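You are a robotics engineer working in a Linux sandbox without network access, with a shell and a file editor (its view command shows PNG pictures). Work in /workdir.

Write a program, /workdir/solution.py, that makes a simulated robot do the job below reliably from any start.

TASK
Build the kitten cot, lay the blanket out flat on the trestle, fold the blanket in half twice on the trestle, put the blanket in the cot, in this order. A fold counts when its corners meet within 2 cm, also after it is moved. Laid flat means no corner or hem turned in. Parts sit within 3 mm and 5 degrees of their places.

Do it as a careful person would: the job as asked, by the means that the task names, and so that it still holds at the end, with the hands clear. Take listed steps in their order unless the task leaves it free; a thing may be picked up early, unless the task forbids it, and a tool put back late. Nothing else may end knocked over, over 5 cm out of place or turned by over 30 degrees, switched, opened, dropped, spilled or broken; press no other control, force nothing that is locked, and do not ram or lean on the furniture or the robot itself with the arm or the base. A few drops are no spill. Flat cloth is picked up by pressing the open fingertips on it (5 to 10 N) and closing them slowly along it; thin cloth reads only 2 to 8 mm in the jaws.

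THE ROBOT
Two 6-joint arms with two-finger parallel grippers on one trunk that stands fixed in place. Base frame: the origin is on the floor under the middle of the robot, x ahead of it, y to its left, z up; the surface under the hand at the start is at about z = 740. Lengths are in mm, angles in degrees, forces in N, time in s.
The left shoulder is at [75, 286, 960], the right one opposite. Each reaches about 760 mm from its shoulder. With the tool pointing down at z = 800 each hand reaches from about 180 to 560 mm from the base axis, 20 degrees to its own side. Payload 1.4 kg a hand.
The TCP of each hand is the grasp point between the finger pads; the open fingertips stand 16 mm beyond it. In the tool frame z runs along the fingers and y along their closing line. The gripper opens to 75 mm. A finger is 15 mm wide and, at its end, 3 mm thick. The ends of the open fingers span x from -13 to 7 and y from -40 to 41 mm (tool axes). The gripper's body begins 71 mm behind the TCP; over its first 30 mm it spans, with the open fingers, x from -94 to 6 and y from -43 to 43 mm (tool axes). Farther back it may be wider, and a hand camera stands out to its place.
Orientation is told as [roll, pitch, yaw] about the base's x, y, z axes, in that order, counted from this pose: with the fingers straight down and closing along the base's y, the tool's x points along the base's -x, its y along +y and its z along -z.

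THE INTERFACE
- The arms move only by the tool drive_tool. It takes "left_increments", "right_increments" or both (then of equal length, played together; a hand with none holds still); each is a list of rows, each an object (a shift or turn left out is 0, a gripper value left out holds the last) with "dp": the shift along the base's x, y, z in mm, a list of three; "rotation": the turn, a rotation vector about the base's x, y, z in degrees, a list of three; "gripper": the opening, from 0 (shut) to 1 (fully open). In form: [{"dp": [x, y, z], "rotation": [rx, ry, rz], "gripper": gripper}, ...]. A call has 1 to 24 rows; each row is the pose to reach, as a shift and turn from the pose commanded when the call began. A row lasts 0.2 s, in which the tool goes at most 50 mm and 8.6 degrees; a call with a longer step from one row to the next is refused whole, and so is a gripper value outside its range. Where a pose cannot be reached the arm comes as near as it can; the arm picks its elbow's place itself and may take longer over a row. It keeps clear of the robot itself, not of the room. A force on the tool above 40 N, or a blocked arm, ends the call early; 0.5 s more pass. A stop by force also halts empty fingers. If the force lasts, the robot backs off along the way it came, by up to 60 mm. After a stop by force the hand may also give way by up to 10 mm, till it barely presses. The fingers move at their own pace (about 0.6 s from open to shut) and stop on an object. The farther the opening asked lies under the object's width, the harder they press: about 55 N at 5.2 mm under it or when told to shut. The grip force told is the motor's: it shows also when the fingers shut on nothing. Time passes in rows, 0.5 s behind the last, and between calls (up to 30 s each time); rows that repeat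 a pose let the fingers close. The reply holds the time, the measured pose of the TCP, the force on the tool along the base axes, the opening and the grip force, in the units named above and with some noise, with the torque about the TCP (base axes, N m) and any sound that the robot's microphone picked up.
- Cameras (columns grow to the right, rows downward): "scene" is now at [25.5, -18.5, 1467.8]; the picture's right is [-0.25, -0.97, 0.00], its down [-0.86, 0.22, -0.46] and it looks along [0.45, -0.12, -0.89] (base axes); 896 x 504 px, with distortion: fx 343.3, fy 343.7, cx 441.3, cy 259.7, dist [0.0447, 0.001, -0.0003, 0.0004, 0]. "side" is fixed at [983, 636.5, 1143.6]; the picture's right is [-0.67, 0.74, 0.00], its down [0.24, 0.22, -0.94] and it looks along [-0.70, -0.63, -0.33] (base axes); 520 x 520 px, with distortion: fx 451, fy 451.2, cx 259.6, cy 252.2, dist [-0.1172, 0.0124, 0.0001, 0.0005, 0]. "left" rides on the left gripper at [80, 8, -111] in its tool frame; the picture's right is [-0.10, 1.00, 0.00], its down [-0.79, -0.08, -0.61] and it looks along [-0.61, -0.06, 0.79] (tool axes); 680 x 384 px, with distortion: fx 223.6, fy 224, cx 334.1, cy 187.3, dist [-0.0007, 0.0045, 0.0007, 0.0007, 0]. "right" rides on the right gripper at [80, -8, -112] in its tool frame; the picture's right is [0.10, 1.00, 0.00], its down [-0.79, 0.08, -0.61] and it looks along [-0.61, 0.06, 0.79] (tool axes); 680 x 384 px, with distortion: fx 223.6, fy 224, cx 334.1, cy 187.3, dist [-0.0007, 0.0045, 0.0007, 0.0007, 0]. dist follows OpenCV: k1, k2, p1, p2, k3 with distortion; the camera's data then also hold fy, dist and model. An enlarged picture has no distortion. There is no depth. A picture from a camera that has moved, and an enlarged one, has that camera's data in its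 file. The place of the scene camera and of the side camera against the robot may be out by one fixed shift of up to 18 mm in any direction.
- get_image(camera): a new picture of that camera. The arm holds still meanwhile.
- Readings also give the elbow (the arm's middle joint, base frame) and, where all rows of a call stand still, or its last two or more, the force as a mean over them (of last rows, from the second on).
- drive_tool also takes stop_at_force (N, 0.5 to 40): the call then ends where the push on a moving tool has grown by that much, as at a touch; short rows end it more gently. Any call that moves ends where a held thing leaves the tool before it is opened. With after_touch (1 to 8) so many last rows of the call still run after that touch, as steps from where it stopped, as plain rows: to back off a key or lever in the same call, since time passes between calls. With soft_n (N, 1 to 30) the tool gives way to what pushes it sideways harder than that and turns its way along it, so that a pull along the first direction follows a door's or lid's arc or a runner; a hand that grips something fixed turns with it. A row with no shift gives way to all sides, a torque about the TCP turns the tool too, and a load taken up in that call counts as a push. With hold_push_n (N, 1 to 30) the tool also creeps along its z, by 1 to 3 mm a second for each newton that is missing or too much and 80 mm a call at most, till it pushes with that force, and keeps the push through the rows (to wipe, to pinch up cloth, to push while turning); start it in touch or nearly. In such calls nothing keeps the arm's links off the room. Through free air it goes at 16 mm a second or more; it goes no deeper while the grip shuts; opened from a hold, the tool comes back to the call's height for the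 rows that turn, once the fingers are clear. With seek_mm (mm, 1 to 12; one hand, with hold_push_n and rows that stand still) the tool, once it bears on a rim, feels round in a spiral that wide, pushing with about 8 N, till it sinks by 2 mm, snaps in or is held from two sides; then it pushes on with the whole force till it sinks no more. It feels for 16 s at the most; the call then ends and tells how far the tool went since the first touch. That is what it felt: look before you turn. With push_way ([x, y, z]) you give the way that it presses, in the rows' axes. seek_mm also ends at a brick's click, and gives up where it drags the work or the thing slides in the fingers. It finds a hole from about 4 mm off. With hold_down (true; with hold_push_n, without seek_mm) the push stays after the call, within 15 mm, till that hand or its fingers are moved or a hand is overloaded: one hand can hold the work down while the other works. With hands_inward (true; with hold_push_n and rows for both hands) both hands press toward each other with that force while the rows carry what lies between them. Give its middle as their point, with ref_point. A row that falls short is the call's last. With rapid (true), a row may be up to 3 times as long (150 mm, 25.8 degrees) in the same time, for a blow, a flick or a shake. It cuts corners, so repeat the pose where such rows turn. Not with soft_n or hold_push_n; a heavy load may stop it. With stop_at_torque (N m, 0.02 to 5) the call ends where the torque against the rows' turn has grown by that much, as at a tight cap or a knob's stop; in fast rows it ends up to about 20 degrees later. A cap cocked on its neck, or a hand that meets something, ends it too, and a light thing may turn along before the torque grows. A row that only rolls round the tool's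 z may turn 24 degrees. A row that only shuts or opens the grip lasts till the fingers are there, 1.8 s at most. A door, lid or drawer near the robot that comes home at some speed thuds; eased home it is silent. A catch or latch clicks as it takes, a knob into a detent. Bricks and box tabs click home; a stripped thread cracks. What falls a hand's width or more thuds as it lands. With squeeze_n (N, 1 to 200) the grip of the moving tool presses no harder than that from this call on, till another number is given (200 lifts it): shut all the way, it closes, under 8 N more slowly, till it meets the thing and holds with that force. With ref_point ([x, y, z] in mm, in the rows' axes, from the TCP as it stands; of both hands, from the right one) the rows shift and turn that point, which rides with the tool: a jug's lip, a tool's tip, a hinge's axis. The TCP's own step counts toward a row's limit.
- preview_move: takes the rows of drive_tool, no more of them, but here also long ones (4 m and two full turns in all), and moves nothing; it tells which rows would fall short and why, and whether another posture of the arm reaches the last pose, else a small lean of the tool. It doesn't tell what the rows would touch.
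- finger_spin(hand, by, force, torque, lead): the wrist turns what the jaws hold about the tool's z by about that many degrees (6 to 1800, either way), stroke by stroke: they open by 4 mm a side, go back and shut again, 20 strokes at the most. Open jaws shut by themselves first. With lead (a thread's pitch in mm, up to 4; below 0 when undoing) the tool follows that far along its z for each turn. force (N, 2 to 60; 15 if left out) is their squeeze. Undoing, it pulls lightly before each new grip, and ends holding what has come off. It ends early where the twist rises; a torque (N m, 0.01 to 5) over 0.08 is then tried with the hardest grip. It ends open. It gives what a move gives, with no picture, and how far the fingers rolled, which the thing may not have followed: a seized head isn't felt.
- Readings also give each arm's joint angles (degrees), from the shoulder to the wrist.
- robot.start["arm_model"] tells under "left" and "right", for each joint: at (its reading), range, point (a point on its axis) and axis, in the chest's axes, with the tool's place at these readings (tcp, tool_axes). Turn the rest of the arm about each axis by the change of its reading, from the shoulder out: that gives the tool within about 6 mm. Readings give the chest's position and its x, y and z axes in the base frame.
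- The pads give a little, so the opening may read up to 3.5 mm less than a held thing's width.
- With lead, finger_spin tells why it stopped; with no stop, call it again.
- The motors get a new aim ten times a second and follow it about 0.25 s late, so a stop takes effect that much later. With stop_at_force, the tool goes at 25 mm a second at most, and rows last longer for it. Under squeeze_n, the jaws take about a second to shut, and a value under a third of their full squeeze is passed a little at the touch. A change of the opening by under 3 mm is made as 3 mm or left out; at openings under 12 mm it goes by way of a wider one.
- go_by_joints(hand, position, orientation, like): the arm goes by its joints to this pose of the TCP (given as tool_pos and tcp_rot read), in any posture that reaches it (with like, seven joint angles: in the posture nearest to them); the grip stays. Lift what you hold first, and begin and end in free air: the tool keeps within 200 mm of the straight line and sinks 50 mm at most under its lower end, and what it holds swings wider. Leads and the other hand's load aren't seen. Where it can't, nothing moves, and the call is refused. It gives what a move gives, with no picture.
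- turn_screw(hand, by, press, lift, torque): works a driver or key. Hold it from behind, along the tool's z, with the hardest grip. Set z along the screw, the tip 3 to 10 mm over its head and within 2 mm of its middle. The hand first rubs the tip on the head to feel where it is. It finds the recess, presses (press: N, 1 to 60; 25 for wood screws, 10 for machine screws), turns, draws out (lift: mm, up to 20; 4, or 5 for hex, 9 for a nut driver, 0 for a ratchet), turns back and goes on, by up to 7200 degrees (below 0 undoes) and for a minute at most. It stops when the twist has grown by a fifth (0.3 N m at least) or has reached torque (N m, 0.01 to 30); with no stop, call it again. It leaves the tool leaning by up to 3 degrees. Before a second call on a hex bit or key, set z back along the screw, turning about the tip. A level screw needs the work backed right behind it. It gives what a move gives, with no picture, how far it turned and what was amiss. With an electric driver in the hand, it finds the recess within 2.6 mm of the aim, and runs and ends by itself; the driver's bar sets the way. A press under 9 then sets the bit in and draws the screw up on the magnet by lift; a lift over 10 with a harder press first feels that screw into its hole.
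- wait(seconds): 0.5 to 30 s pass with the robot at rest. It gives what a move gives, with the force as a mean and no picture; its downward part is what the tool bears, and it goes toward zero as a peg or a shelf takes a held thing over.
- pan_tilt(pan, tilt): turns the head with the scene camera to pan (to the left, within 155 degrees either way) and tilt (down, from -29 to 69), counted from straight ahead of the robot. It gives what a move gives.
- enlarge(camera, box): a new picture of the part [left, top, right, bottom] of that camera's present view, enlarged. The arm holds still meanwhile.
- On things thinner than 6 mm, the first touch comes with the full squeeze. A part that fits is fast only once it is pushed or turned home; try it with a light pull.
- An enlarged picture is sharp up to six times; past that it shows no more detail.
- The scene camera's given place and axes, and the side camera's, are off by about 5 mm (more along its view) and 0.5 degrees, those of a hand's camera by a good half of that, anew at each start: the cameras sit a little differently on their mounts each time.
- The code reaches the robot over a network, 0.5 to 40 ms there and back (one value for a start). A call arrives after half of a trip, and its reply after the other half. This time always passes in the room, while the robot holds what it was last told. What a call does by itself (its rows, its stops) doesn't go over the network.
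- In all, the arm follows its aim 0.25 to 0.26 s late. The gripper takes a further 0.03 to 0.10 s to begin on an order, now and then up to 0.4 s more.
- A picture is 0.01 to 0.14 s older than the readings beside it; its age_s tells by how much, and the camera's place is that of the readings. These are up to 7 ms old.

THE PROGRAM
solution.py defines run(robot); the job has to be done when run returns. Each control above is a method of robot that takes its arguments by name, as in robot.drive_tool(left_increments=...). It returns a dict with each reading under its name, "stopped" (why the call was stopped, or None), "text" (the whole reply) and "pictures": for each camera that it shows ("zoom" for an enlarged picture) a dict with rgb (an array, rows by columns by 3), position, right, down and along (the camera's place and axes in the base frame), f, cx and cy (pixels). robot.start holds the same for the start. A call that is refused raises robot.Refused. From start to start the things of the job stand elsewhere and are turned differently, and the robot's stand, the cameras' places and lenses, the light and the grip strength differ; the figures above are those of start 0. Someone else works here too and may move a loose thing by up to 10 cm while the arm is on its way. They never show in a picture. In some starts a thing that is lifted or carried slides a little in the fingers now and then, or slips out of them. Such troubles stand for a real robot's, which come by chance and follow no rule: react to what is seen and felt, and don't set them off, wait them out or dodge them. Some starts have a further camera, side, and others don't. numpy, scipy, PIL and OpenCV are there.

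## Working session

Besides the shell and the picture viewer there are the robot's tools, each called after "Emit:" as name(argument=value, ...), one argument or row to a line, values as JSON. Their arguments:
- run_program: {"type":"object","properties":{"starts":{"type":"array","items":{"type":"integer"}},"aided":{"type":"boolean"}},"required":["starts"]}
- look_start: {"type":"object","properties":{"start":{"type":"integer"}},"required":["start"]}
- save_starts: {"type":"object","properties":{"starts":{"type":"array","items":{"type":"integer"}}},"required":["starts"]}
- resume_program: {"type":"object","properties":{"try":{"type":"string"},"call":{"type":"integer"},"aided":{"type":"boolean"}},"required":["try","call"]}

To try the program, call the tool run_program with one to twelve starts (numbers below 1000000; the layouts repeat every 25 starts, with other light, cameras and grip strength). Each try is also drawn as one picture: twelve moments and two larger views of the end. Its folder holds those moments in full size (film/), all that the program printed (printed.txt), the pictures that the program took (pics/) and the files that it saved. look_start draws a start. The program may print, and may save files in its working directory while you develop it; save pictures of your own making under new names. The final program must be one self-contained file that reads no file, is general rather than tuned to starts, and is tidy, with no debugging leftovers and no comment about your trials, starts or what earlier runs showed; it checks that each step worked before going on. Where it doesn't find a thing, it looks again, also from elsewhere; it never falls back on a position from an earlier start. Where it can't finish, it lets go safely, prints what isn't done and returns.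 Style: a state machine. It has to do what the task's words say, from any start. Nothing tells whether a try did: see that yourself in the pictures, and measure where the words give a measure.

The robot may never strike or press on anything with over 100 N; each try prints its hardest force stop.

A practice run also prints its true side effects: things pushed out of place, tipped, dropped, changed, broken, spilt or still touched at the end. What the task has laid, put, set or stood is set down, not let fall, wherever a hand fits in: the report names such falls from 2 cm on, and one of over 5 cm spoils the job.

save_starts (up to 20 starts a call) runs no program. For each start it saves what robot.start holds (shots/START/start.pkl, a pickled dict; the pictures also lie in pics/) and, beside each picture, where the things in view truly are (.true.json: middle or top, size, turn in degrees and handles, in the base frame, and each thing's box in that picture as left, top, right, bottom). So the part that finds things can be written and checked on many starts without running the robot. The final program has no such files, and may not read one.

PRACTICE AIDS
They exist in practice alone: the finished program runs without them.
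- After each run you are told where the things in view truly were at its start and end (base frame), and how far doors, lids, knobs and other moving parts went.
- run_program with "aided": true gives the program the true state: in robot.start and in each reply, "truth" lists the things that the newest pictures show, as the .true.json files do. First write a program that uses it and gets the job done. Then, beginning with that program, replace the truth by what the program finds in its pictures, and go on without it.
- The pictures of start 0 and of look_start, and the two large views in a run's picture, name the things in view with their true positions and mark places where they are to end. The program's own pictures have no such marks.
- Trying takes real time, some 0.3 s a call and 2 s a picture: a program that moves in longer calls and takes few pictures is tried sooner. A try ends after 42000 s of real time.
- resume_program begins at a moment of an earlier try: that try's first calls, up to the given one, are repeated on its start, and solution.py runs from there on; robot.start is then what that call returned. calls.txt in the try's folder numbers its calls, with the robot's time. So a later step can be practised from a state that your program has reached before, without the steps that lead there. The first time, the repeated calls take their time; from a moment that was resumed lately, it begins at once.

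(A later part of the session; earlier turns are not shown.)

```bash
cd /workdir; cat > /tmp/a.py <<'E'
import json,pickle,numpy as np
from PIL import Image
for s in range(40):
    t=json.load(open(f'shots/{s}/pics/000_scene.true.json'))
    st=pickle.load(open(f'shots/{s}/start.pkl','rb'))
    print(s, list(st['pictures']), st['chest position'] if 'chest position' in st else '', st['pictures']['scene']['position'], st['pictures']['scene']['f'])
    for o in t['things']:
        print('    ',o['name'],o.get('centre',o.get('top')),o.get('size'),o.get('yaw'),o.get('foot_top_z',''),o.get('lies_open',''))
print({k:v for k,v in st.items() if k!='pictures'})
print({k:v for k,v in st['pictures']['scene'].items() if k!='rgb'})
for k in range(3):
    im=Image.new('RGB',(896*2,504*4))
    for i in range(8):
        im.paste(Image.open(f'shots/{k*8+i+1}/pics/000_scene.png'),(896*(i%2),504*(i//2)))
    im.save(f'/tmp/m{k}.png')
E
python3 /tmp/a.py; python3 -c "
import cv2,scipy,numpy;print(cv2.__version__,scipy.__version__,numpy.__version__)
help('modules')" 2>/dev/null| head -90; which gcc g++ cc clang
```

```text
0 ['scene', 'right', 'left', 'side'] [0.0, 0.2, 960.2] [  25.5  -18.5 1467.8] 343.3
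     headboard [354.0, 291.0, 820.0] [268.0, 9.0, 149.0] 15.0 [746.0, 895.0] 
     footboard [367.0, 243.0, 781.0] [268.0, 9.0, 70.0] 15.0 [746.0, 816.0] 
     blanket [349.0, -56.0, 763.0] None None  0.22
     trestle [530.0, 0.0, 740.0] [1380.0, 740.0] -90.0  
     cot [385.0, -420.0, 768.0] [266.0, 328.0] -90.0  
     board rack [361.0, 267.0, 753.0] [160.0, 94.0, 26.0] 15.0 [740.0, 766.0] 
     kitten cot [385.0, -420.0, 782.0] [298.0, 376.0, 85.0] -90.0 [740.0, 825.0] 
1 ['scene', 'right', 'left', 'side'] [0.3, -0.1, 959.9] [  36.     3.4 1475.4] 395.3
     headboard [470.0, 336.0, 820.0] [268.0, 9.0, 149.0] 25.0 [746.0, 895.0] 
     footboard [492.0, 290.0, 781.0] [268.0, 9.0, 70.0] 25.0 [746.0, 816.0] 
     blanket [458.0, -65.0, 763.0] None None  0.25
     trestle [580.0, -50.0, 740.0] [1380.0, 740.0] -90.0  
     cot [435.0, -470.0, 768.0] [266.0, 328.0] -90.0  
     board rack [481.0, 313.0, 753.0] [160.0, 94.0, 26.0] 25.0 [740.0, 766.0] 
     kitten cot [435.0, -470.0, 782.0] [298.0, 376.0, 85.0] -90.0 [740.0, 825.0] 
2 ['scene', 'right', 'left', 'side'] [-0.0, -0.1, 959.8] [  38.2    4.  1477.8] 409.2
     headboard [417.0, 280.0, 820.0] [268.0, 9.0, 149.0] 17.0 [746.0, 895.0] 
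     footboard [431.0, 232.0, 781.0] [268.0, 9.0, 70.0] 17.0 [746.0, 816.0] 
     blanket [506.0, -104.0, 765.0] None None  0.21
     trestle [630.0, -100.0, 740.0] [1380.0, 740.0] -90.0  
     cot [485.0, -520.0, 768.0] [266.0, 328.0] -90.0  
     board rack [424.0, 256.0, 753.0] [160.0, 94.0, 26.0] 17.0 [740.0, 766.0] 
3 ['scene', 'right', 'left', 'side'] [0.0, -0.1, 960.1] [  30.9   41.9 1481.5] 322.6
     headboard [54.0, 610.0, 820.0] [268.0, 9.0, 149.0] 55.0 [746.0, 895.0] 
     footboard [95.0, 582.0, 781.0] [268.0, 9.0, 70.0] 55.0 [746.0, 816.0] 
     blanket [456.0, 299.0, 764.0] None None  0.23
     trestle [481.0, 410.0, 740.0] [1380.0, 740.0] -45.0  
     cot [675.0, 11.0, 768.0] [266.0, 328.0] -45.0  
     board rack [75.0, 596.0, 753.0] [160.0, 94.0, 26.0] 55.0 [740.0, 766.0] 
4 ['scene', 'right', 'left', 'side'] [-0.1, 0.0, 960.0] [  34.1    2.7 1473.5] 405.3
     headboard [493.0, 247.0, 820.0] [268.0, 9.0, 149.0] -26.0 [746.0, 895.0] 
     footboard [471.0, 202.0, 781.0] [268.0, 9.0, 70.0] -26.0 [746.0, 816.0] 
     blanket [419.0, -7.0, 761.0] None None  0.3
     trestle [580.0, -50.0, 740.0] [1380.0, 740.0] -90.0  
     cot [435.0, -470.0, 768.0] [266.0, 328.0] -90.0  
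     board rack [482.0, 224.0, 753.0] [160.0, 94.0, 26.0] -26.0 [740.0, 766.0] 
     kitten cot [435.0, -470.0, 782.0] [298.0, 376.0, 85.0] -90.0 [740.0, 825.0] 
5 ['scene', 'right', 'left', 'side'] [-0.0, -0.0, 960.1] [  37.9  -10.3 1478.1] 413.2
     headboard [437.0, 333.0, 820.0] [268.0, 9.0, 149.0] 25.0 [746.0, 895.0] 
     footboard [459.0, 287.0, 781.0] [268.0, 9.0, 70.0] 25.0 [746.0, 816.0] 
     blanket [459.0, 56.0, 764.0] None None  0.24
     trestle [580.0, 50.0, 740.0] [1380.0, 740.0] -90.0  
     cot [435.0, -370.0, 768.0] [266.0, 328.0] -90.0  
     board rack [448.0, 310.0, 753.0] [160.0, 94.0, 26.0] 25.0 [740.0, 766.0] 
     kitten cot [435.0, -370.0, 782.0] [298.0, 376.0, 85.0] -90.0 [740.0, 825.0] 
6 ['scene', 'right', 'left', 'side'] [-0.1, 0.2, 960.0] [   7.4   62.6 1475.6] 420.6
     headboard [177.0, 576.0, 820.0] [268.0, 9.0, 149.0] 63.0 [746.0, 895.0] 
     footboard [221.0, 554.0, 781.0] [268.0, 9.0, 70.0] 63.0 [746.0, 816.0] 
     blanket [398.0, 297.0, 765.0] None None  0.22
     trestle [516.0, 375.0, 740.0] [1380.0, 740.0] -45.0  
     cot [711.0, -25.0, 768.0] [266.0, 328.0] -45.0  
     board rack [199.0, 565.0, 753.0] [160.0, 94.0, 26.0] 63.0 [740.0, 766.0] 
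7 ['scene', 'right', 'left', 'side'] [-0.1, 0.2, 960.0] [  28.3   -8.2 1468.6] 302.5
     headboard [397.0, 224.0, 820.0] [268.0, 9.0, 149.0] -14.0 [746.0, 895.0] 
     footboard [384.0, 175.0, 781.0] [268.0, 9.0, 70.0] -14.0 [746.0, 816.0] 
     blanket [460.0, -151.0, 763.0] None None  0.24
     trestle [580.0, -150.0, 740.0] [1380.0, 740.0] -90.0  
     cot [435.0, -570.0, 768.0] [266.0, 328.0] -90.0  
     board rack [391.0, 199.0, 753.0] [160.0, 94.0, 26.0] -14.0 [740.0, 766.0] 
     kitten cot [435.0, -570.0, 782.0] [298.0, 376.0, 85.0] -90.0 [740.0, 825.0] 
8 ['scene', 'right', 'left', 'side'] [0.0, -0.2, 959.9] [  10.1   59.  1474.8] 358.6
     headboard [212.0, 636.0, 820.0] [268.0, 9.0, 149.0] 16.0 [746.0, 895.0] 
     footboard [226.0, 588.0, 781.0] [268.0, 9.0, 70.0] 16.0 [746.0, 816.0] 
     blanket [431.0, 316.0, 764.0] None None  0.23
     trestle [516.0, 375.0, 740.0] [1380.0, 740.0] -45.0  
     cot [711.0, -25.0, 768.0] [266.0, 328.0] -45.0  
     board rack [219.0, 612.0, 753.0] [160.0, 94.0, 26.0] 16.0 [740.0, 766.0] 
9 ['scene', 'right', 'left', 'side'] [-0.1, 0.1, 959.9] [3.4100e+01 1.1000e+00 1.4735e+03] 343.1
     headboard [361.0, 245.0, 820.0] [268.0, 9.0, 149.0] 12.0 [746.0, 895.0] 
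     footboard [371.0, 196.0, 781.0] [268.0, 9.0, 70.0] 12.0 [746.0, 816.0] 
     blanket [426.0, -223.0, 765.0] None None  0.22
     trestle [580.0, -150.0, 740.0] [1380.0, 740.0] -90.0  
     cot [435.0, -570.0, 768.0] [266.0, 328.0] -90.0  
     board rack [366.0, 221.0, 753.0] [160.0, 94.0, 26.0] 12.0 [740.0, 766.0] 
     kitten cot [435.0, -570.0, 782.0] [298.0, 376.0, 85.0] -90.0 [740.0, 825.0] 
10 ['scene', 'right', 'left', 'side'] [-0.1, 0.0, 960.0] [  31.6   -3.3 1471.1] 330.4
     headboard [463.0, 463.0, 820.0] [268.0, 9.0, 149.0] -6.0 [746.0, 895.0] 
     footboard [457.0, 413.0, 781.0] [268.0, 9.0, 70.0] -6.0 [746.0, 816.0] 
     blanket [383.0, -77.0, 764.0] None None  0.23
     trestle [530.0, 0.0, 740.0] [1380.0, 740.0] -90.0  
     cot [385.0, -420.0, 768.0] [266.0, 328.0] -90.0  
     board rack [460.0, 438.0, 753.0] [160.0, 94.0, 26.0] -6.0 [740.0, 766.0] 
     kitten cot [385.0, -420.0, 782.0] [298.0, 376.0, 85.0] -90.0 [740.0, 825.0] 
11 ['scene', 'right', 'left', 'side'] [0.1, 0.2, 959.9] [  36.5    1.5 1475.8] 350.8
     headboard [535.0, 256.0, 820.0] [268.0, 9.0, 149.0] 7.0 [746.0, 895.0] 
     footboard [541.0, 207.0, 781.0] [268.0, 9.0, 70.0] 7.0 [746.0, 816.0] 
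     blanket [450.0, -88.0, 767.0] None None  0.2
     trestle [630.0, -100.0, 740.0] [1380.0, 740.0] -90.0  
     cot [485.0, -520.0, 768.0] [266.0, 328.0] -90.0  
     board rack [538.0, 232.0, 753.0] [160.0, 94.0, 26.0] 7.0 [740.0, 766.0] 
12 ['scene', 'right', 'left', 'side'] [0.0, -0.4, 960.0] [  36.5    7.9 1476.2] 388.0
     headboard [432.0, 232.0, 820.0] [268.0, 9.0, 149.0] 12.0 [746.0, 895.0] 
     footboard [443.0, 183.0, 781.0] [268.0, 9.0, 70.0] 12.0 [746.0, 816.0] 
     blanket [467.0, -175.0, 764.0] None None  0.22
     trestle [630.0, -100.0, 740.0] [1380.0, 740.0] -90.0  
     cot [485.0, -520.0, 768.0] [266.0, 328.0] -90.0  
     board rack [437.0, 207.0, 753.0] [160.0, 94.0, 26.0] 12.0 [740.0, 766.0] 
     kitten cot [485.0, -520.0, 782.0] [298.0, 376.0, 85.0] -90.0 [740.0, 825.0] 
13 ['scene', 'right', 'left', 'side'] [0.1, -0.0, 959.9] [  23.    -5.4 1464. ] 332.0
     headboard [379.0, 435.0, 820.0] [268.0, 9.0, 149.0] 20.0 [746.0, 895.0] 
     footboard [396.0, 388.0, 781.0] [268.0, 9.0, 70.0] 20.0 [746.0, 816.0] 
     blanket [426.0, 14.0, 764.0] None None  0.23
     trestle [580.0, 50.0, 740.0] [1380.0, 740.0] -90.0  
     cot [435.0, -370.0, 768.0] [266.0, 328.0] -90.0  
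     board rack [387.0, 411.0, 753.0] [160.0, 94.0, 26.0] 20.0 [740.0, 766.0] 
     kitten cot [435.0, -370.0, 782.0] [298.0, 376.0, 85.0] -90.0 [740.0, 825.0] 
14 ['scene', 'right', 'left', 'side'] [-0.0, -0.1, 959.9] [  34.1    4.3 1473.5] 422.2
     headboard [433.0, 381.0, 820.0] [268.0, 9.0, 149.0] 6.0 [746.0, 895.0] 
     footboard [438.0, 331.0, 781.0] [268.0, 9.0, 70.0] 6.0 [746.0, 816.0] 
     blanket [411.0, -113.0, 765.0] None None  0.23
     trestle [580.0, -50.0, 740.0] [1380.0, 740.0] -90.0  
     cot [435.0, -470.0, 768.0] [266.0, 328.0] -90.0  
     board rack [435.0, 356.0, 753.0] [160.0, 94.0, 26.0] 6.0 [740.0, 766.0] 
     kitten cot [435.0, -470.0, 782.0] [298.0, 376.0, 85.0] -90.0 [740.0, 825.0] 
15 ['scene', 'right', 'left', 'side'] [0.2, -0.1, 960.1] [  34.     7.3 1473.7] 328.0
     headboard [535.0, 315.0, 820.0] [268.0, 9.0, 149.0] -15.0 [746.0, 895.0] 
     footboard [522.0, 266.0, 781.0] [268.0, 9.0, 70.0] -15.0 [746.0, 816.0] 
     blanket [447.0, -144.0, 764.0] None None  0.22
     trestle [630.0, -100.0, 740.0] [1380.0, 740.0] -90.0  
     cot [485.0, -520.0, 768.0] [266.0, 328.0] -90.0  
     board rack [529.0, 290.0, 753.0] [160.0, 94.0, 26.0] -15.0 [740.0, 766.0] 
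     kitten cot [485.0, -520.0, 782.0] [298.0, 376.0, 85.0] -90.0 [740.0, 825.0] 
16 ['scene', 'right', 'left', 'side'] [0.1, 0.0, 960.0] [  32.1  -11.9 1472.4] 352.6
     headboard [420.0, 360.0, 820.0] [268.0, 9.0, 149.0] -15.0 [746.0, 895.0] 
     footboard [408.0, 312.0, 781.0] [268.0, 9.0, 70.0] -15.0 [746.0, 816.0] 
     blanket [416.0, 75.0, 765.0] None None  0.22
     trestle [580.0, 50.0, 740.0] [1380.0, 740.0] -90.0  
     cot [435.0, -370.0, 768.0] [266.0, 328.0] -90.0  
     board rack [414.0, 336.0, 753.0] [160.0, 94.0, 26.0] -15.0 [740.0, 766.0] 
     kitten cot [435.0, -370.0, 782.0] [298.0, 376.0, 85.0] -90.0 [740.0, 825.0] 
17 ['scene', 'right', 'left', 'side'] [-0.0, 0.0, 960.0] [  38.4   -8.3 1478.3] 403.6
     headboard [430.0, 384.0, 820.0] [268.0, 9.0, 149.0] 30.0 [746.0, 895.0] 
     footboard [455.0, 341.0, 781.0] [268.0, 9.0, 70.0] 30.0 [746.0, 816.0] 
     blanket [491.0, 43.0, 765.0] None None  0.21
     trestle [580.0, 50.0, 740.0] [1380.0, 740.0] -90.0  
     cot [435.0, -370.0, 768.0] [266.0, 328.0] -90.0  
     board rack [443.0, 362.0, 753.0] [160.0, 94.0, 26.0] 30.0 [740.0, 766.0] 
     kitten cot [435.0, -370.0, 782.0] [298.0, 376.0, 85.0] -90.0 [740.0, 825.0] 
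18 ['scene', 'right', 'left', 'side'] [-0.0, 0.2, 960.0] [  35.2    1.9 1474.5] 359.4
     headboard [534.0, 410.0, 820.0] [268.0, 9.0, 149.0] -5.0 [746.0, 895.0] 
     footboard [529.0, 360.0, 781.0] [268.0, 9.0, 70.0] -5.0 [746.0, 816.0] 
     blanket [435.0, -99.0, 764.0] None None  0.23
     trestle [580.0, -50.0, 740.0] [1380.0, 740.0] -90.0  
     cot [435.0, -470.0, 768.0] [266.0, 328.0] -90.0  
     board rack [532.0, 385.0, 753.0] [160.0, 94.0, 26.0] -5.0 [740.0, 766.0] 
     kitten cot [435.0, -470.0, 782.0] [298.0, 376.0, 85.0] -90.0 [740.0, 825.0] 
19 ['scene', 'right', 'left', 'side'] [-0.1, 0.0, 960.1] [  32.4  -12.6 1472.7] 360.2
     headboard [404.0, 193.0, 820.0] [268.0, 9.0, 149.0] -30.0 [746.0, 895.0] 
     footboard [379.0, 150.0, 781.0] [268.0, 9.0, 70.0] -30.0 [746.0, 816.0] 
     blanket [399.0, -301.0, 765.0] None None  0.21
     trestle [580.0, -250.0, 740.0] [1380.0, 740.0] -90.0  
     cot [435.0, -670.0, 768.0] [266.0, 328.0] -90.0  
     board rack [392.0, 171.0, 753.0] [160.0, 94.0, 26.0] -30.0 [740.0, 766.0] 
20 ['scene', 'right', 'left', 'side'] [0.0, -0.1, 959.8] [  31.2   -6.9 1470.9] 331.9
     headboard [459.0, 240.0, 820.0] [268.0, 9.0, 149.0] -1.0 [746.0, 895.0] 
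     footboard [459.0, 190.0, 781.0] [268.0, 9.0, 70.0] -1.0 [746.0, 816.0] 
     blanket [468.0, -118.0, 764.0] None None  0.24
     trestle [630.0, -100.0, 740.0] [1380.0, 740.0] -90.0  
     cot [485.0, -520.0, 768.0] [266.0, 328.0] -90.0  
     board rack [459.0, 215.0, 753.0] [160.0, 94.0, 26.0] -1.0 [740.0, 766.0] 
     kitten cot [485.0, -520.0, 782.0] [298.0, 376.0, 85.0] -90.0 [740.0, 825.0] 
21 ['scene', 'right', 'left', 'side'] [0.2, 0.0, 959.9] [3.9100e+01 2.0000e-01 1.4786e+03] 372.1
     headboard [464.0, 150.0, 820.0] [268.0, 9.0, 149.0] -9.0 [746.0, 895.0] 
     footboard [457.0, 101.0, 781.0] [268.0, 9.0, 70.0] -9.0 [746.0, 816.0] 
     blanket [431.0, -139.0, 764.0] None None  0.22
     trestle [580.0, -150.0, 740.0] [1380.0, 740.0] -90.0  
     cot [435.0, -570.0, 768.0] [266.0, 328.0] -90.0  
     board rack [460.0, 125.0, 753.0] [160.0, 94.0, 26.0] -9.0 [740.0, 766.0] 
     kitten cot [435.0, -570.0, 782.0] [298.0, 376.0, 85.0] -90.0 [740.0, 825.0] 
22 ['scene', 'right', 'left', 'side'] [0.0, -0.1, 960.0] [  35.9  -26.1 1479.6] 307.8
     headboard [476.0, 365.0, 820.0] [268.0, 9.0, 149.0] 3.0 [746.0, 895.0] 
     footboard [479.0, 315.0, 781.0] [268.0, 9.0, 70.0] 3.0 [746.0, 816.0] 
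     blanket [464.0, 49.0, 764.0] None None  0.21
     trestle [580.0, 50.0, 740.0] [1380.0, 740.0] -90.0  
     cot [435.0, -370.0, 768.0] [266.0, 328.0] -90.0  
     board rack [478.0, 340.0, 753.0] [160.0, 94.0, 26.0] 3.0 [740.0, 766.0] 
     kitten cot [435.0, -370.0, 782.0] [298.0, 376.0, 85.0] -90.0 [740.0, 825.0] 
23 ['scene', 'right', 'left', 'side'] [0.1, -0.2, 960.1] [ 3.0700e+01 -6.0000e-01  1.4702e+03] 415.2
     headboard [428.0, 280.0, 820.0] [268.0, 9.0, 149.0] 13.0 [746.0, 895.0] 
     footboard [440.0, 231.0, 781.0] [268.0, 9.0, 70.0] 13.0 [746.0, 816.0] 
     blanket [448.0, -188.0, 764.0] None None  0.23
     trestle [530.0, -150.0, 740.0] [1380.0, 740.0] -90.0  
     cot [385.0, -570.0, 768.0] [266.0, 328.0] -90.0  
     board rack [434.0, 256.0, 753.0] [160.0, 94.0, 26.0] 13.0 [740.0, 766.0] 
     kitten cot [385.0, -570.0, 782.0] [298.0, 376.0, 85.0] -90.0 [740.0, 825.0] 
     cot leaflet [660.0, -123.0, 873.0] [420.0, 193.0, 265.0] -97.0 [740.0, 1005.0] 
24 ['scene', 'right', 'left', 'side'] [0.1, -0.1, 960.0] [  28.4    7.  1468.6] 416.6
     headboard [373.0, 252.0, 820.0] [268.0, 9.0, 149.0] -11.0 [746.0, 895.0] 
     footboard [363.0, 203.0, 781.0] [268.0, 9.0, 70.0] -11.0 [746.0, 816.0] 
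     blanket [362.0, -143.0, 764.0] None None  0.22
     trestle [530.0, -100.0, 740.0] [1380.0, 740.0] -90.0  
     cot [385.0, -520.0, 768.0] [266.0, 328.0] -90.0  
     board rack [368.0, 227.0, 753.0] [160.0, 94.0, 26.0] -11.0 [740.0, 766.0] 
     kitten cot [385.0, -520.0, 782.0] [298.0, 376.0, 85.0] -90.0 [740.0, 825.0] 
25 ['scene', 'right', 'left', 'side'] [0.1, -0.0, 960.1] [  31.5  -16.8 1472.7] 376.2
     headboard [354.0, 291.0, 820.0] [268.0, 9.0, 149.0] 15.0 [746.0, 895.0] 
     footboard [367.0, 243.0, 781.0] [268.0, 9.0, 70.0] 15.0 [746.0, 816.0] 
     blanket [349.0, -56.0, 763.0] None None  0.22
     trestle [530.0, 0.0, 740.0] [1380.0, 740.0] -90.0  
     cot [385.0, -420.0, 768.0] [266.0, 328.0] -90.0  
     board rack [361.0, 267.0, 753.0] [160.0, 94.0, 26.0] 15.0 [740.0, 766.0] 
     kitten cot [385.0, -420.0, 782.0] [298.0, 376.0, 85.0] -90.0 [740.0, 825.0] 
26 ['scene', 'right', 'left', 'side'] [0.1, 0.0, 960.0] [  35.1    3.  1474.4] 422.9
     headboard [470.0, 336.0, 820.0] [268.0, 9.0, 149.0] 25.0 [746.0, 895.0] 
     footboard [492.0, 290.0, 781.0] [268.0, 9.0, 70.0] 25.0 [746.0, 816.0] 
     blanket [458.0, -65.0, 763.0] None None  0.25
     trestle [580.0, -50.0, 740.0] [1380.0, 740.0] -90.0  
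     cot [435.0, -470.0, 768.0] [266.0, 328.0] -90.0  
     board rack [481.0, 313.0, 753.0] [160.0, 94.0, 26.0] 25.0 [740.0, 766.0] 
< truncated lines 211-227 >
... [0.0, -0.2, 960.0] [ 3.3900e+01 -3.0000e-01  1.4732e+03] 322.9
     headboard [493.0, 247.0, 820.0] [268.0, 9.0, 149.0] -26.0 [746.0, 895.0] 
     footboard [471.0, 202.0, 781.0] [268.0, 9.0, 70.0] -26.0 [746.0, 816.0] 
     blanket [419.0, -7.0, 761.0] None None  0.3
     trestle [580.0, -50.0, 740.0] [1380.0, 740.0] -90.0  
     cot [435.0, -470.0, 768.0] [266.0, 328.0] -90.0  
     kitten cot [435.0, -470.0, 782.0] [298.0, 376.0, 85.0] -90.0 [740.0, 825.0] 
     board rack [482.0, 224.0, 753.0] [160.0, 94.0, 26.0] -26.0 [740.0, 766.0] 
30 ['scene', 'right', 'left', 'side'] [0.0, 0.0, 960.1] [  32.6  -14.6 1473.3] 383.1
     headboard [437.0, 333.0, 820.0] [268.0, 9.0, 149.0] 25.0 [746.0, 895.0] 
     footboard [459.0, 287.0, 781.0] [268.0, 9.0, 70.0] 25.0 [746.0, 816.0] 
     blanket [459.0, 56.0, 764.0] None None  0.24
     trestle [580.0, 50.0, 740.0] [1380.0, 740.0] -90.0  
     cot [435.0, -370.0, 768.0] [266.0, 328.0] -90.0  
     kitten cot [435.0, -370.0, 782.0] [298.0, 376.0, 85.0] -90.0 [740.0, 825.0] 
     board rack [448.0, 310.0, 753.0] [160.0, 94.0, 26.0] 25.0 [740.0, 766.0] 
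31 ['scene', 'right', 'left', 'side'] [-0.1, -0.1, 959.9] [  15.6   68.1 1487. ] 351.5
     headboard [177.0, 576.0, 820.0] [268.0, 9.0, 149.0] 63.0 [746.0, 895.0] 
     footboard [221.0, 554.0, 781.0] [268.0, 9.0, 70.0] 63.0 [746.0, 816.0] 
     blanket [398.0, 297.0, 765.0] None None  0.22
     trestle [516.0, 375.0, 740.0] [1380.0, 740.0] -45.0  
     cot [711.0, -25.0, 768.0] [266.0, 328.0] -45.0  
     board rack [199.0, 565.0, 753.0] [160.0, 94.0, 26.0] 63.0 [740.0, 766.0] 
32 ['scene', 'right', 'left', 'side'] [0.1, 0.0, 960.0] [  33.3   -3.2 1472.8] 314.2
     headboard [397.0, 224.0, 820.0] [268.0, 9.0, 149.0] -14.0 [746.0, 895.0] 
     footboard [384.0, 175.0, 781.0] [268.0, 9.0, 70.0] -14.0 [746.0, 816.0] 
     blanket [460.0, -151.0, 763.0] None None  0.24
     trestle [580.0, -150.0, 740.0] [1380.0, 740.0] -90.0  
     cot [435.0, -570.0, 768.0] [266.0, 328.0] -90.0  
     board rack [391.0, 199.0, 753.0] [160.0, 94.0, 26.0] -14.0 [740.0, 766.0] 
     kitten cot [435.0, -570.0, 782.0] [298.0, 376.0, 85.0] -90.0 [740.0, 825.0] 
33 ['scene', 'right', 'left', 'side'] [-0.0, -0.2, 960.0] [  11.2   58.6 1475.2] 409.6
     headboard [212.0, 636.0, 820.0] [268.0, 9.0, 149.0] 16.0 [746.0, 895.0] 
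     footboard [226.0, 588.0, 781.0] [268.0, 9.0, 70.0] 16.0 [746.0, 816.0] 
     blanket [431.0, 316.0, 764.0] None None  0.23
     trestle [516.0, 375.0, 740.0] [1380.0, 740.0] -45.0  
     cot [711.0, -25.0, 768.0] [266.0, 328.0] -45.0  
     board rack [219.0, 612.0, 753.0] [160.0, 94.0, 26.0] 16.0 [740.0, 766.0] 
34 ['scene', 'right', 'left', 'side'] [-0.0, 0.0, 959.8] [  33.2   -2.4 1472.7] 368.0
     headboard [361.0, 245.0, 820.0] [268.0, 9.0, 149.0] 12.0 [746.0, 895.0] 
     footboard [371.0, 196.0, 781.0] [268.0, 9.0, 70.0] 12.0 [746.0, 816.0] 
     blanket [426.0, -223.0, 765.0] None None  0.22
     trestle [580.0, -150.0, 740.0] [1380.0, 740.0] -90.0  
     cot [435.0, -570.0, 768.0] [266.0, 328.0] -90.0  
     board rack [366.0, 221.0, 753.0] [160.0, 94.0, 26.0] 12.0 [740.0, 766.0] 
     kitten cot [435.0, -570.0, 782.0] [298.0, 376.0, 85.0] -90.0 [740.0, 825.0] 
35 ['scene', 'right', 'left', 'side'] [0.1, -0.1, 959.9] [  32.2  -10.8 1472.4] 382.2
     headboard [463.0, 463.0, 820.0] [268.0, 9.0, 149.0] -6.0 [746.0, 895.0] 
     footboard [457.0, 413.0, 781.0] [268.0, 9.0, 70.0] -6.0 [746.0, 816.0] 
     blanket [383.0, -77.0, 764.0] None None  0.23
     trestle [530.0, 0.0, 740.0] [1380.0, 740.0] -90.0  
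     cot [385.0, -420.0, 768.0] [266.0, 328.0] -90.0  
     board rack [460.0, 438.0, 753.0] [160.0, 94.0, 26.0] -6.0 [740.0, 766.0] 
     kitten cot [385.0, -420.0, 782.0] [298.0, 376.0, 85.0] -90.0 [740.0, 825.0] 
36 ['scene', 'right', 'left', 'side'] [-0.1, -0.1, 960.0] [  36.7    3.3 1476.2] 378.9
     headboard [535.0, 256.0, 820.0] [268.0, 9.0, 149.0] 7.0 [746.0, 895.0] 
     footboard [541.0, 207.0, 781.0] [268.0, 9.0, 70.0] 7.0 [746.0, 816.0] 
     blanket [450.0, -88.0, 767.0] None None  0.2
     trestle [630.0, -100.0, 740.0] [1380.0, 740.0] -90.0  
     cot [485.0, -520.0, 768.0] [266.0, 328.0] -90.0  
     board rack [538.0, 232.0, 753.0] [160.0, 94.0, 26.0] 7.0 [740.0, 766.0] 
     kitten cot [485.0, -520.0, 782.0] [298.0, 376.0, 85.0] -90.0 [740.0, 825.0] 
37 ['scene', 'right', 'left', 'side'] [0.1, 0.0, 960.1] [  37.8    4.7 1477.4] 320.0
     headboard [432.0, 232.0, 820.0] [268.0, 9.0, 149.0] 12.0 [746.0, 895.0] 
     footboard [443.0, 183.0, 781.0] [268.0, 9.0, 70.0] 12.0 [746.0, 816.0] 
     blanket [467.0, -175.0, 764.0] None None  0.22
     trestle [630.0, -100.0, 740.0] [1380.0, 740.0] -90.0  
     cot [485.0, -520.0, 768.0] [266.0, 328.0] -90.0  
     board rack [437.0, 207.0, 753.0] [160.0, 94.0, 26.0] 12.0 [740.0, 766.0] 
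     kitten cot [485.0, -520.0, 782.0] [298.0, 376.0, 85.0] -90.0 [740.0, 825.0] 
38 ['scene', 'right', 'left', 'side'] [0.1, 0.2, 960.1] [  38.1   -2.9 1477.7] 424.2
     headboard [379.0, 435.0, 820.0] [268.0, 9.0, 149.0] 20.0 [746.0, 895.0] 
     footboard [396.0, 388.0, 781.0] [268.0, 9.0, 70.0] 20.0 [746.0, 816.0] 
     blanket [426.0, 14.0, 764.0] None None  0.23
     cot [435.0, -370.0, 768.0] [266.0, 328.0] -90.0  
     board rack [387.0, 411.0, 753.0] [160.0, 94.0, 26.0] 20.0 [740.0, 766.0] 
     kitten cot [435.0, -370.0, 782.0] [298.0, 376.0, 85.0] -90.0 [740.0, 825.0] 
39 ['scene', 'right', 'left', 'side'] [-0.0, 0.0, 960.0] [  33.9    1.6 1473.2] 388.7
     headboard [433.0, 381.0, 820.0] [268.0, 9.0, 149.0] 6.0 [746.0, 895.0] 
     footboard [438.0, 331.0, 781.0] [268.0, 9.0, 70.0] 6.0 [746.0, 816.0] 
     blanket [411.0, -113.0, 765.0] None None  0.23
     trestle [580.0, -50.0, 740.0] [1380.0, 740.0] -90.0  
     cot [435.0, -470.0, 768.0] [266.0, 328.0] -90.0  
     board rack [435.0, 356.0, 753.0] [160.0, 94.0, 26.0] 6.0 [740.0, 766.0] 
     kitten cot [435.0, -470.0, 782.0] [298.0, 376.0, 85.0] -90.0 [740.0, 825.0] 
{'stopped': None, 'text': 't: 0.0\nleft_tool_pos: [279.7, 435.2, 979.6]\nleft_tcp_rot: [1.0, 0.1, 0.1]\nleft_contact_force: [0.1, -0.2, -0.6]\nleft_ft_torque: [0.04, -0.02, 0.03]\nleft_finger_gap: 74.9\nleft_grasp_force: 0.0\nleft_joint angles: [-26.7, 4.9, 0.0, 99.6, 75.1, 90.9, -26.5]\nleft_elbow: [98.0, 319.0, 1222.9]\nright_tool_pos: [322.3, -226.6, 979.4]\nright_tcp_rot: [0.2, 0.2, -0.1]\nright_contact_force: [-0.6, -0.2, 0.6]\nright_ft_torque: [0.0, 0.01, -0.06]\nright_finger_gap: 74.9\nright_grasp_force: 0.1\nright_joint angles: [13.3, 9.5, 0.0, 94.4, 76.3, 89.7, 13.3]\nright_elbow: [121.9, -285.0, 1220.1]\nchest position: [-0.0, 0.0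, 960.0]\nchest axes: [[1.0, -0.0004, 0.0], [0.0004, 1.0, 0.0], [0.0, 0.0, 1.0]]\nhead pan, tilt: [1.2, 58.3]', 't': 0.0, 'left_tool_pos': [279.7, 435.2, 979.6], 'left_tcp_rot': [1.0, 0.1, 0.1], 'left_contact_force': [0.1, -0.2, -0.6], 'left_ft_torque': [0.04, -0.02, 0.03], 'left_finger_gap': 74.9, 'left_grasp_force': 0.0, 'left_joint angles': [-26.7, 4.9, 0.0, 99.6, 75.1, 90.9, -26.5], 'left_elbow': [98.0, 319.0, 1222.9], 'right_tool_pos': [322.3, -226.6, 979.4], 'right_tcp_rot': [0.2, 0.2, -0.1], 'right_contact_force': [-0.6, -0.2, 0.6], 'right_ft_torque': [0.0, 0.01, -0.06], 'right_finger_gap': 74.9, 'right_grasp_force': 0.1, 'right_joint angles': [13.3, 9.5, 0.0, 94.4, 76.3, 89.7, 13.3], 'right_elbow': [121.9, -285.0, 1220.1], 'chest position': [-0.0, 0.0, 960.0], 'chest axes': [[1.0, -0.0004, 0.0], [0.0004, 1.0, 0.0], [0.0, 0.0, 1.0]], 'head pan, tilt': [1.2, 58.3], 'arm_model': {'left': {'at': [-26.68, 4.88, 0.0, 99.6, 75.12, 90.92, -26.53], 'range': [[-148.0, 173.0], [-88.0, 118.0], [0.0, 0.0], [2.0, 175.0], [-88.0, 88.0], [2.0, 178.0], [-118.0, 118.0]], 'point': [[60.0, 300.0, -40.9], [77.9, 309.0, 0.0], [77.9, 309.0, 0.0], [98.0, 319.0, 263.0], [323.3, 432.3, 259.9], [359.1, 450.3, 186.2], [323.7, 433.2, 150.6]], 'axis': [[0.0, 0.0, -1.0], [-0.449, 0.8935, 0.0], [0.0, 0.0, 0.0], [-0.449, 0.8935, 0.0], [-0.449, 0.8935, 0.0], [0.8935, 0.449, 0.0069], [0.001, -0.0175, 0.9998]], 'slides': [False, False, False, False, False, False, False], 'tcp': [279.6, 435.3, 19.6], 'tool_axes': [[-1.0, -0.0026, 0.001], [-0.0026, 0.9998, 0.0175], [-0.001, 0.0175, -0.9998]]}, 'right': {'at': [13.31, 9.55, 0.0, 94.37, 76.26, 89.72, 13.35], 'range': [[-148.0, 173.0], [-88.0, 118.0], [0.0, 0.0], [2.0, 175.0], [-88.0, 88.0], [2.0, 178.0], [-118.0, 118.0]], 'point': [[60.0, -300.0, -40.9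], [79.5, -295.4, 0.0], [79.5, -295.4, 0.0], [122.1, -285.3, 260.3], [367.5, -227.2, 259.7], [405.7, -218.2, 185.5], [367.2, -227.1, 150.4]], 'axis': [[0.0, 0.0, 1.0], [-0.2303, 0.9731, 0.0], [0.0, 0.0, 0.0], [-0.2303, 0.9731, 0.0], [-0.2303, 0.9731, 0.0], [-0.9731, -0.2303, 0.0031], [-0.0041, 0.0041, -1.0]], 'slides': [False, False, False, False, False, False, False], 'tcp': [322.6, -226.6, 19.6], 'tool_axes': [[-1.0, 0.0006, 0.0041], [0.0006, 1.0, 0.0041], [-0.0041, 0.0041, -1.0]]}}}
{'position': array([  33.9,    1.6, 1473.2]), 'right': array([ 0.0202, -0.9998,  0.    ]), 'down': array([-0.8507, -0.0172, -0.5254]), 'along': array([ 0.5253,  0.0106, -0.8509]), 'f': 388.7, 'cx': 441.3, 'cy': 259.7, 'fy': 389.1, 'dist': array([ 0.0447,  0.001 , -0.0003,  0.0004,  0.    ]), 'model': 'radial', 'age_s': 0.035}
4.12.0 1.16.1 2.3.5

Please wait a moment while I gather a list of all available modules...

OpenGL              _stat               fcntl               readline
PIL                 _statistics         filecmp             reprlib
__future__          _string             fileinput           resource
__hello__           _strptime           fnmatch             rlcompleter
__phello__          _struct             fractions           robot_link
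_abc                _suggestions        fsspec              runpy
_aix_support        _symtable           ftplib              sched
_android_support    _sysconfig          functools           scipy
_apple_support      _sysconfigdata__linux_x86_64-linux-gnu gc                  secrets
_ast                _testbuffer         genericpath         select
_asyncio            _testcapi           getopt              selectors
_bisect             _testclinic         getpass             shelve
_blake2             _testclinic_limited gettext             shlex
_bz2                _testexternalinspection glfw                shutil
_codecs             _testimportmultiple glob                signal
_codecs_cn          _testinternalcapi   graphlib            site
_codecs_hk          _testlimitedcapi    grp                 smtplib
_codecs_iso2022     _testmultiphase     gzip                socket
_codecs_jp          _testsinglephase    hashlib             socketserver
_codecs_kr          _thread             heapq               sqlite3
_codecs_tw          _threading_local    hmac                sre_compile
_collections        _tokenize           html                sre_constants
_collections_abc    _tracemalloc        http                sre_parse
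_colorize           _typing             idlelib             ssl
_compat_pickle      _uuid               imaplib             stat
_compression        _warnings           importlib           statistics
_contextvars        _weakref            importlib_resources string
_csv                _weakrefset         inspect             stringprep
_ctypes             _xxtestfuzz         io                  struct
_ctypes_test        _zoneinfo           ipaddress           subprocess
_curses             abc                 itertools           symtable
_curses_panel       absl                json                sys
_datetime           antigravity         keyword             sysconfig
_dbm                argparse            linecache           syslog
_decimal            array               locale              tabnanny
_elementtree        ast                 logging             tarfile
_functools          asyncio             lzma                tempfile
_gdbm               atexit              mailbox             termios
_hashlib            base64              marshal             test
_heapq              bdb                 math                textwrap
_imp                binascii            mimetypes           this
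_interpchannels     bisect              mmap                threading
_interpqueues       builtins            modulefinder        time
_interpreters       bz2                 mujoco              timeit
_io                 cProfile            multiprocessing     tkinter
_ios_support        calendar            netrc               token
_json               cmath               ntpath              tokenize
_locale             cmd                 nturl2path          tomllib
_lsprof             code                numbers             trace
_lzma               codecs              numpy               traceback
_markupbase         codeop              opcode              tracemalloc
_md5                collections         operator            tty
_multibytecodec     colorsys            optparse            turtle
_multiprocessing    compileall          os                  turtledemo
_opcode             concurrent          pathlib             types
_opcode_metadata    configparser        pdb                 typing
_operator           contextlib          pickle              typing_extensions
_osx_support        contextvars         pickletools         unicodedata
_pickle             copy                pkgutil             unittest
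_posixshmem         copyreg             platform            urllib
_posixsubprocess    csv                 plistlib            uuid
_py_abc             ctypes              poplib              venv
_pydatetime         curses              posix               warnings
_pydecimal          cv2                 posixpath           wave
_pyio               dataclasses         pprint              weakref
_pylong             datetime            profile             webbrowser
_pyrepl             dbm                 pstats              wsgiref
_queue              decimal             pty                 xml
_random             difflib             pwd                 xmlrpc
_sha1               dis                 py_compile          xxlimited
_sha2               doctest             pyclbr              xxlimited_35
_sha3               email               pydoc               xxsubtype
_signal             encodings           pydoc_data          zipapp
_sitebuiltins       ensurepip           pyexpat             zipfile
_socket             enum                queue               zipimport
_sqlite3            errno               quopri              zipp
_sre                etils               random              zlib
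_ssl                faulthandler        re                  zoneinfo

Enter any module name to get more help.  Or, type "modules spam" to search
for modules whose name or summary contain the string "spam".
which: no gcc in (/usr/local/sbin:/usr/local/bin:/usr/sbin:/usr/bin:/sbin:/bin)
which: no g++ in (/usr/local/sbin:/usr/local/bin:/usr/sbin:/usr/bin:/sbin:/bin)
which: no cc in (/usr/local/sbin:/usr/local/bin:/usr/sbin:/usr/bin:/sbin:/bin)
which: no clang in (/usr/local/sbin:/usr/local/bin:/usr/sbin:/usr/bin:/sbin:/bin)
```

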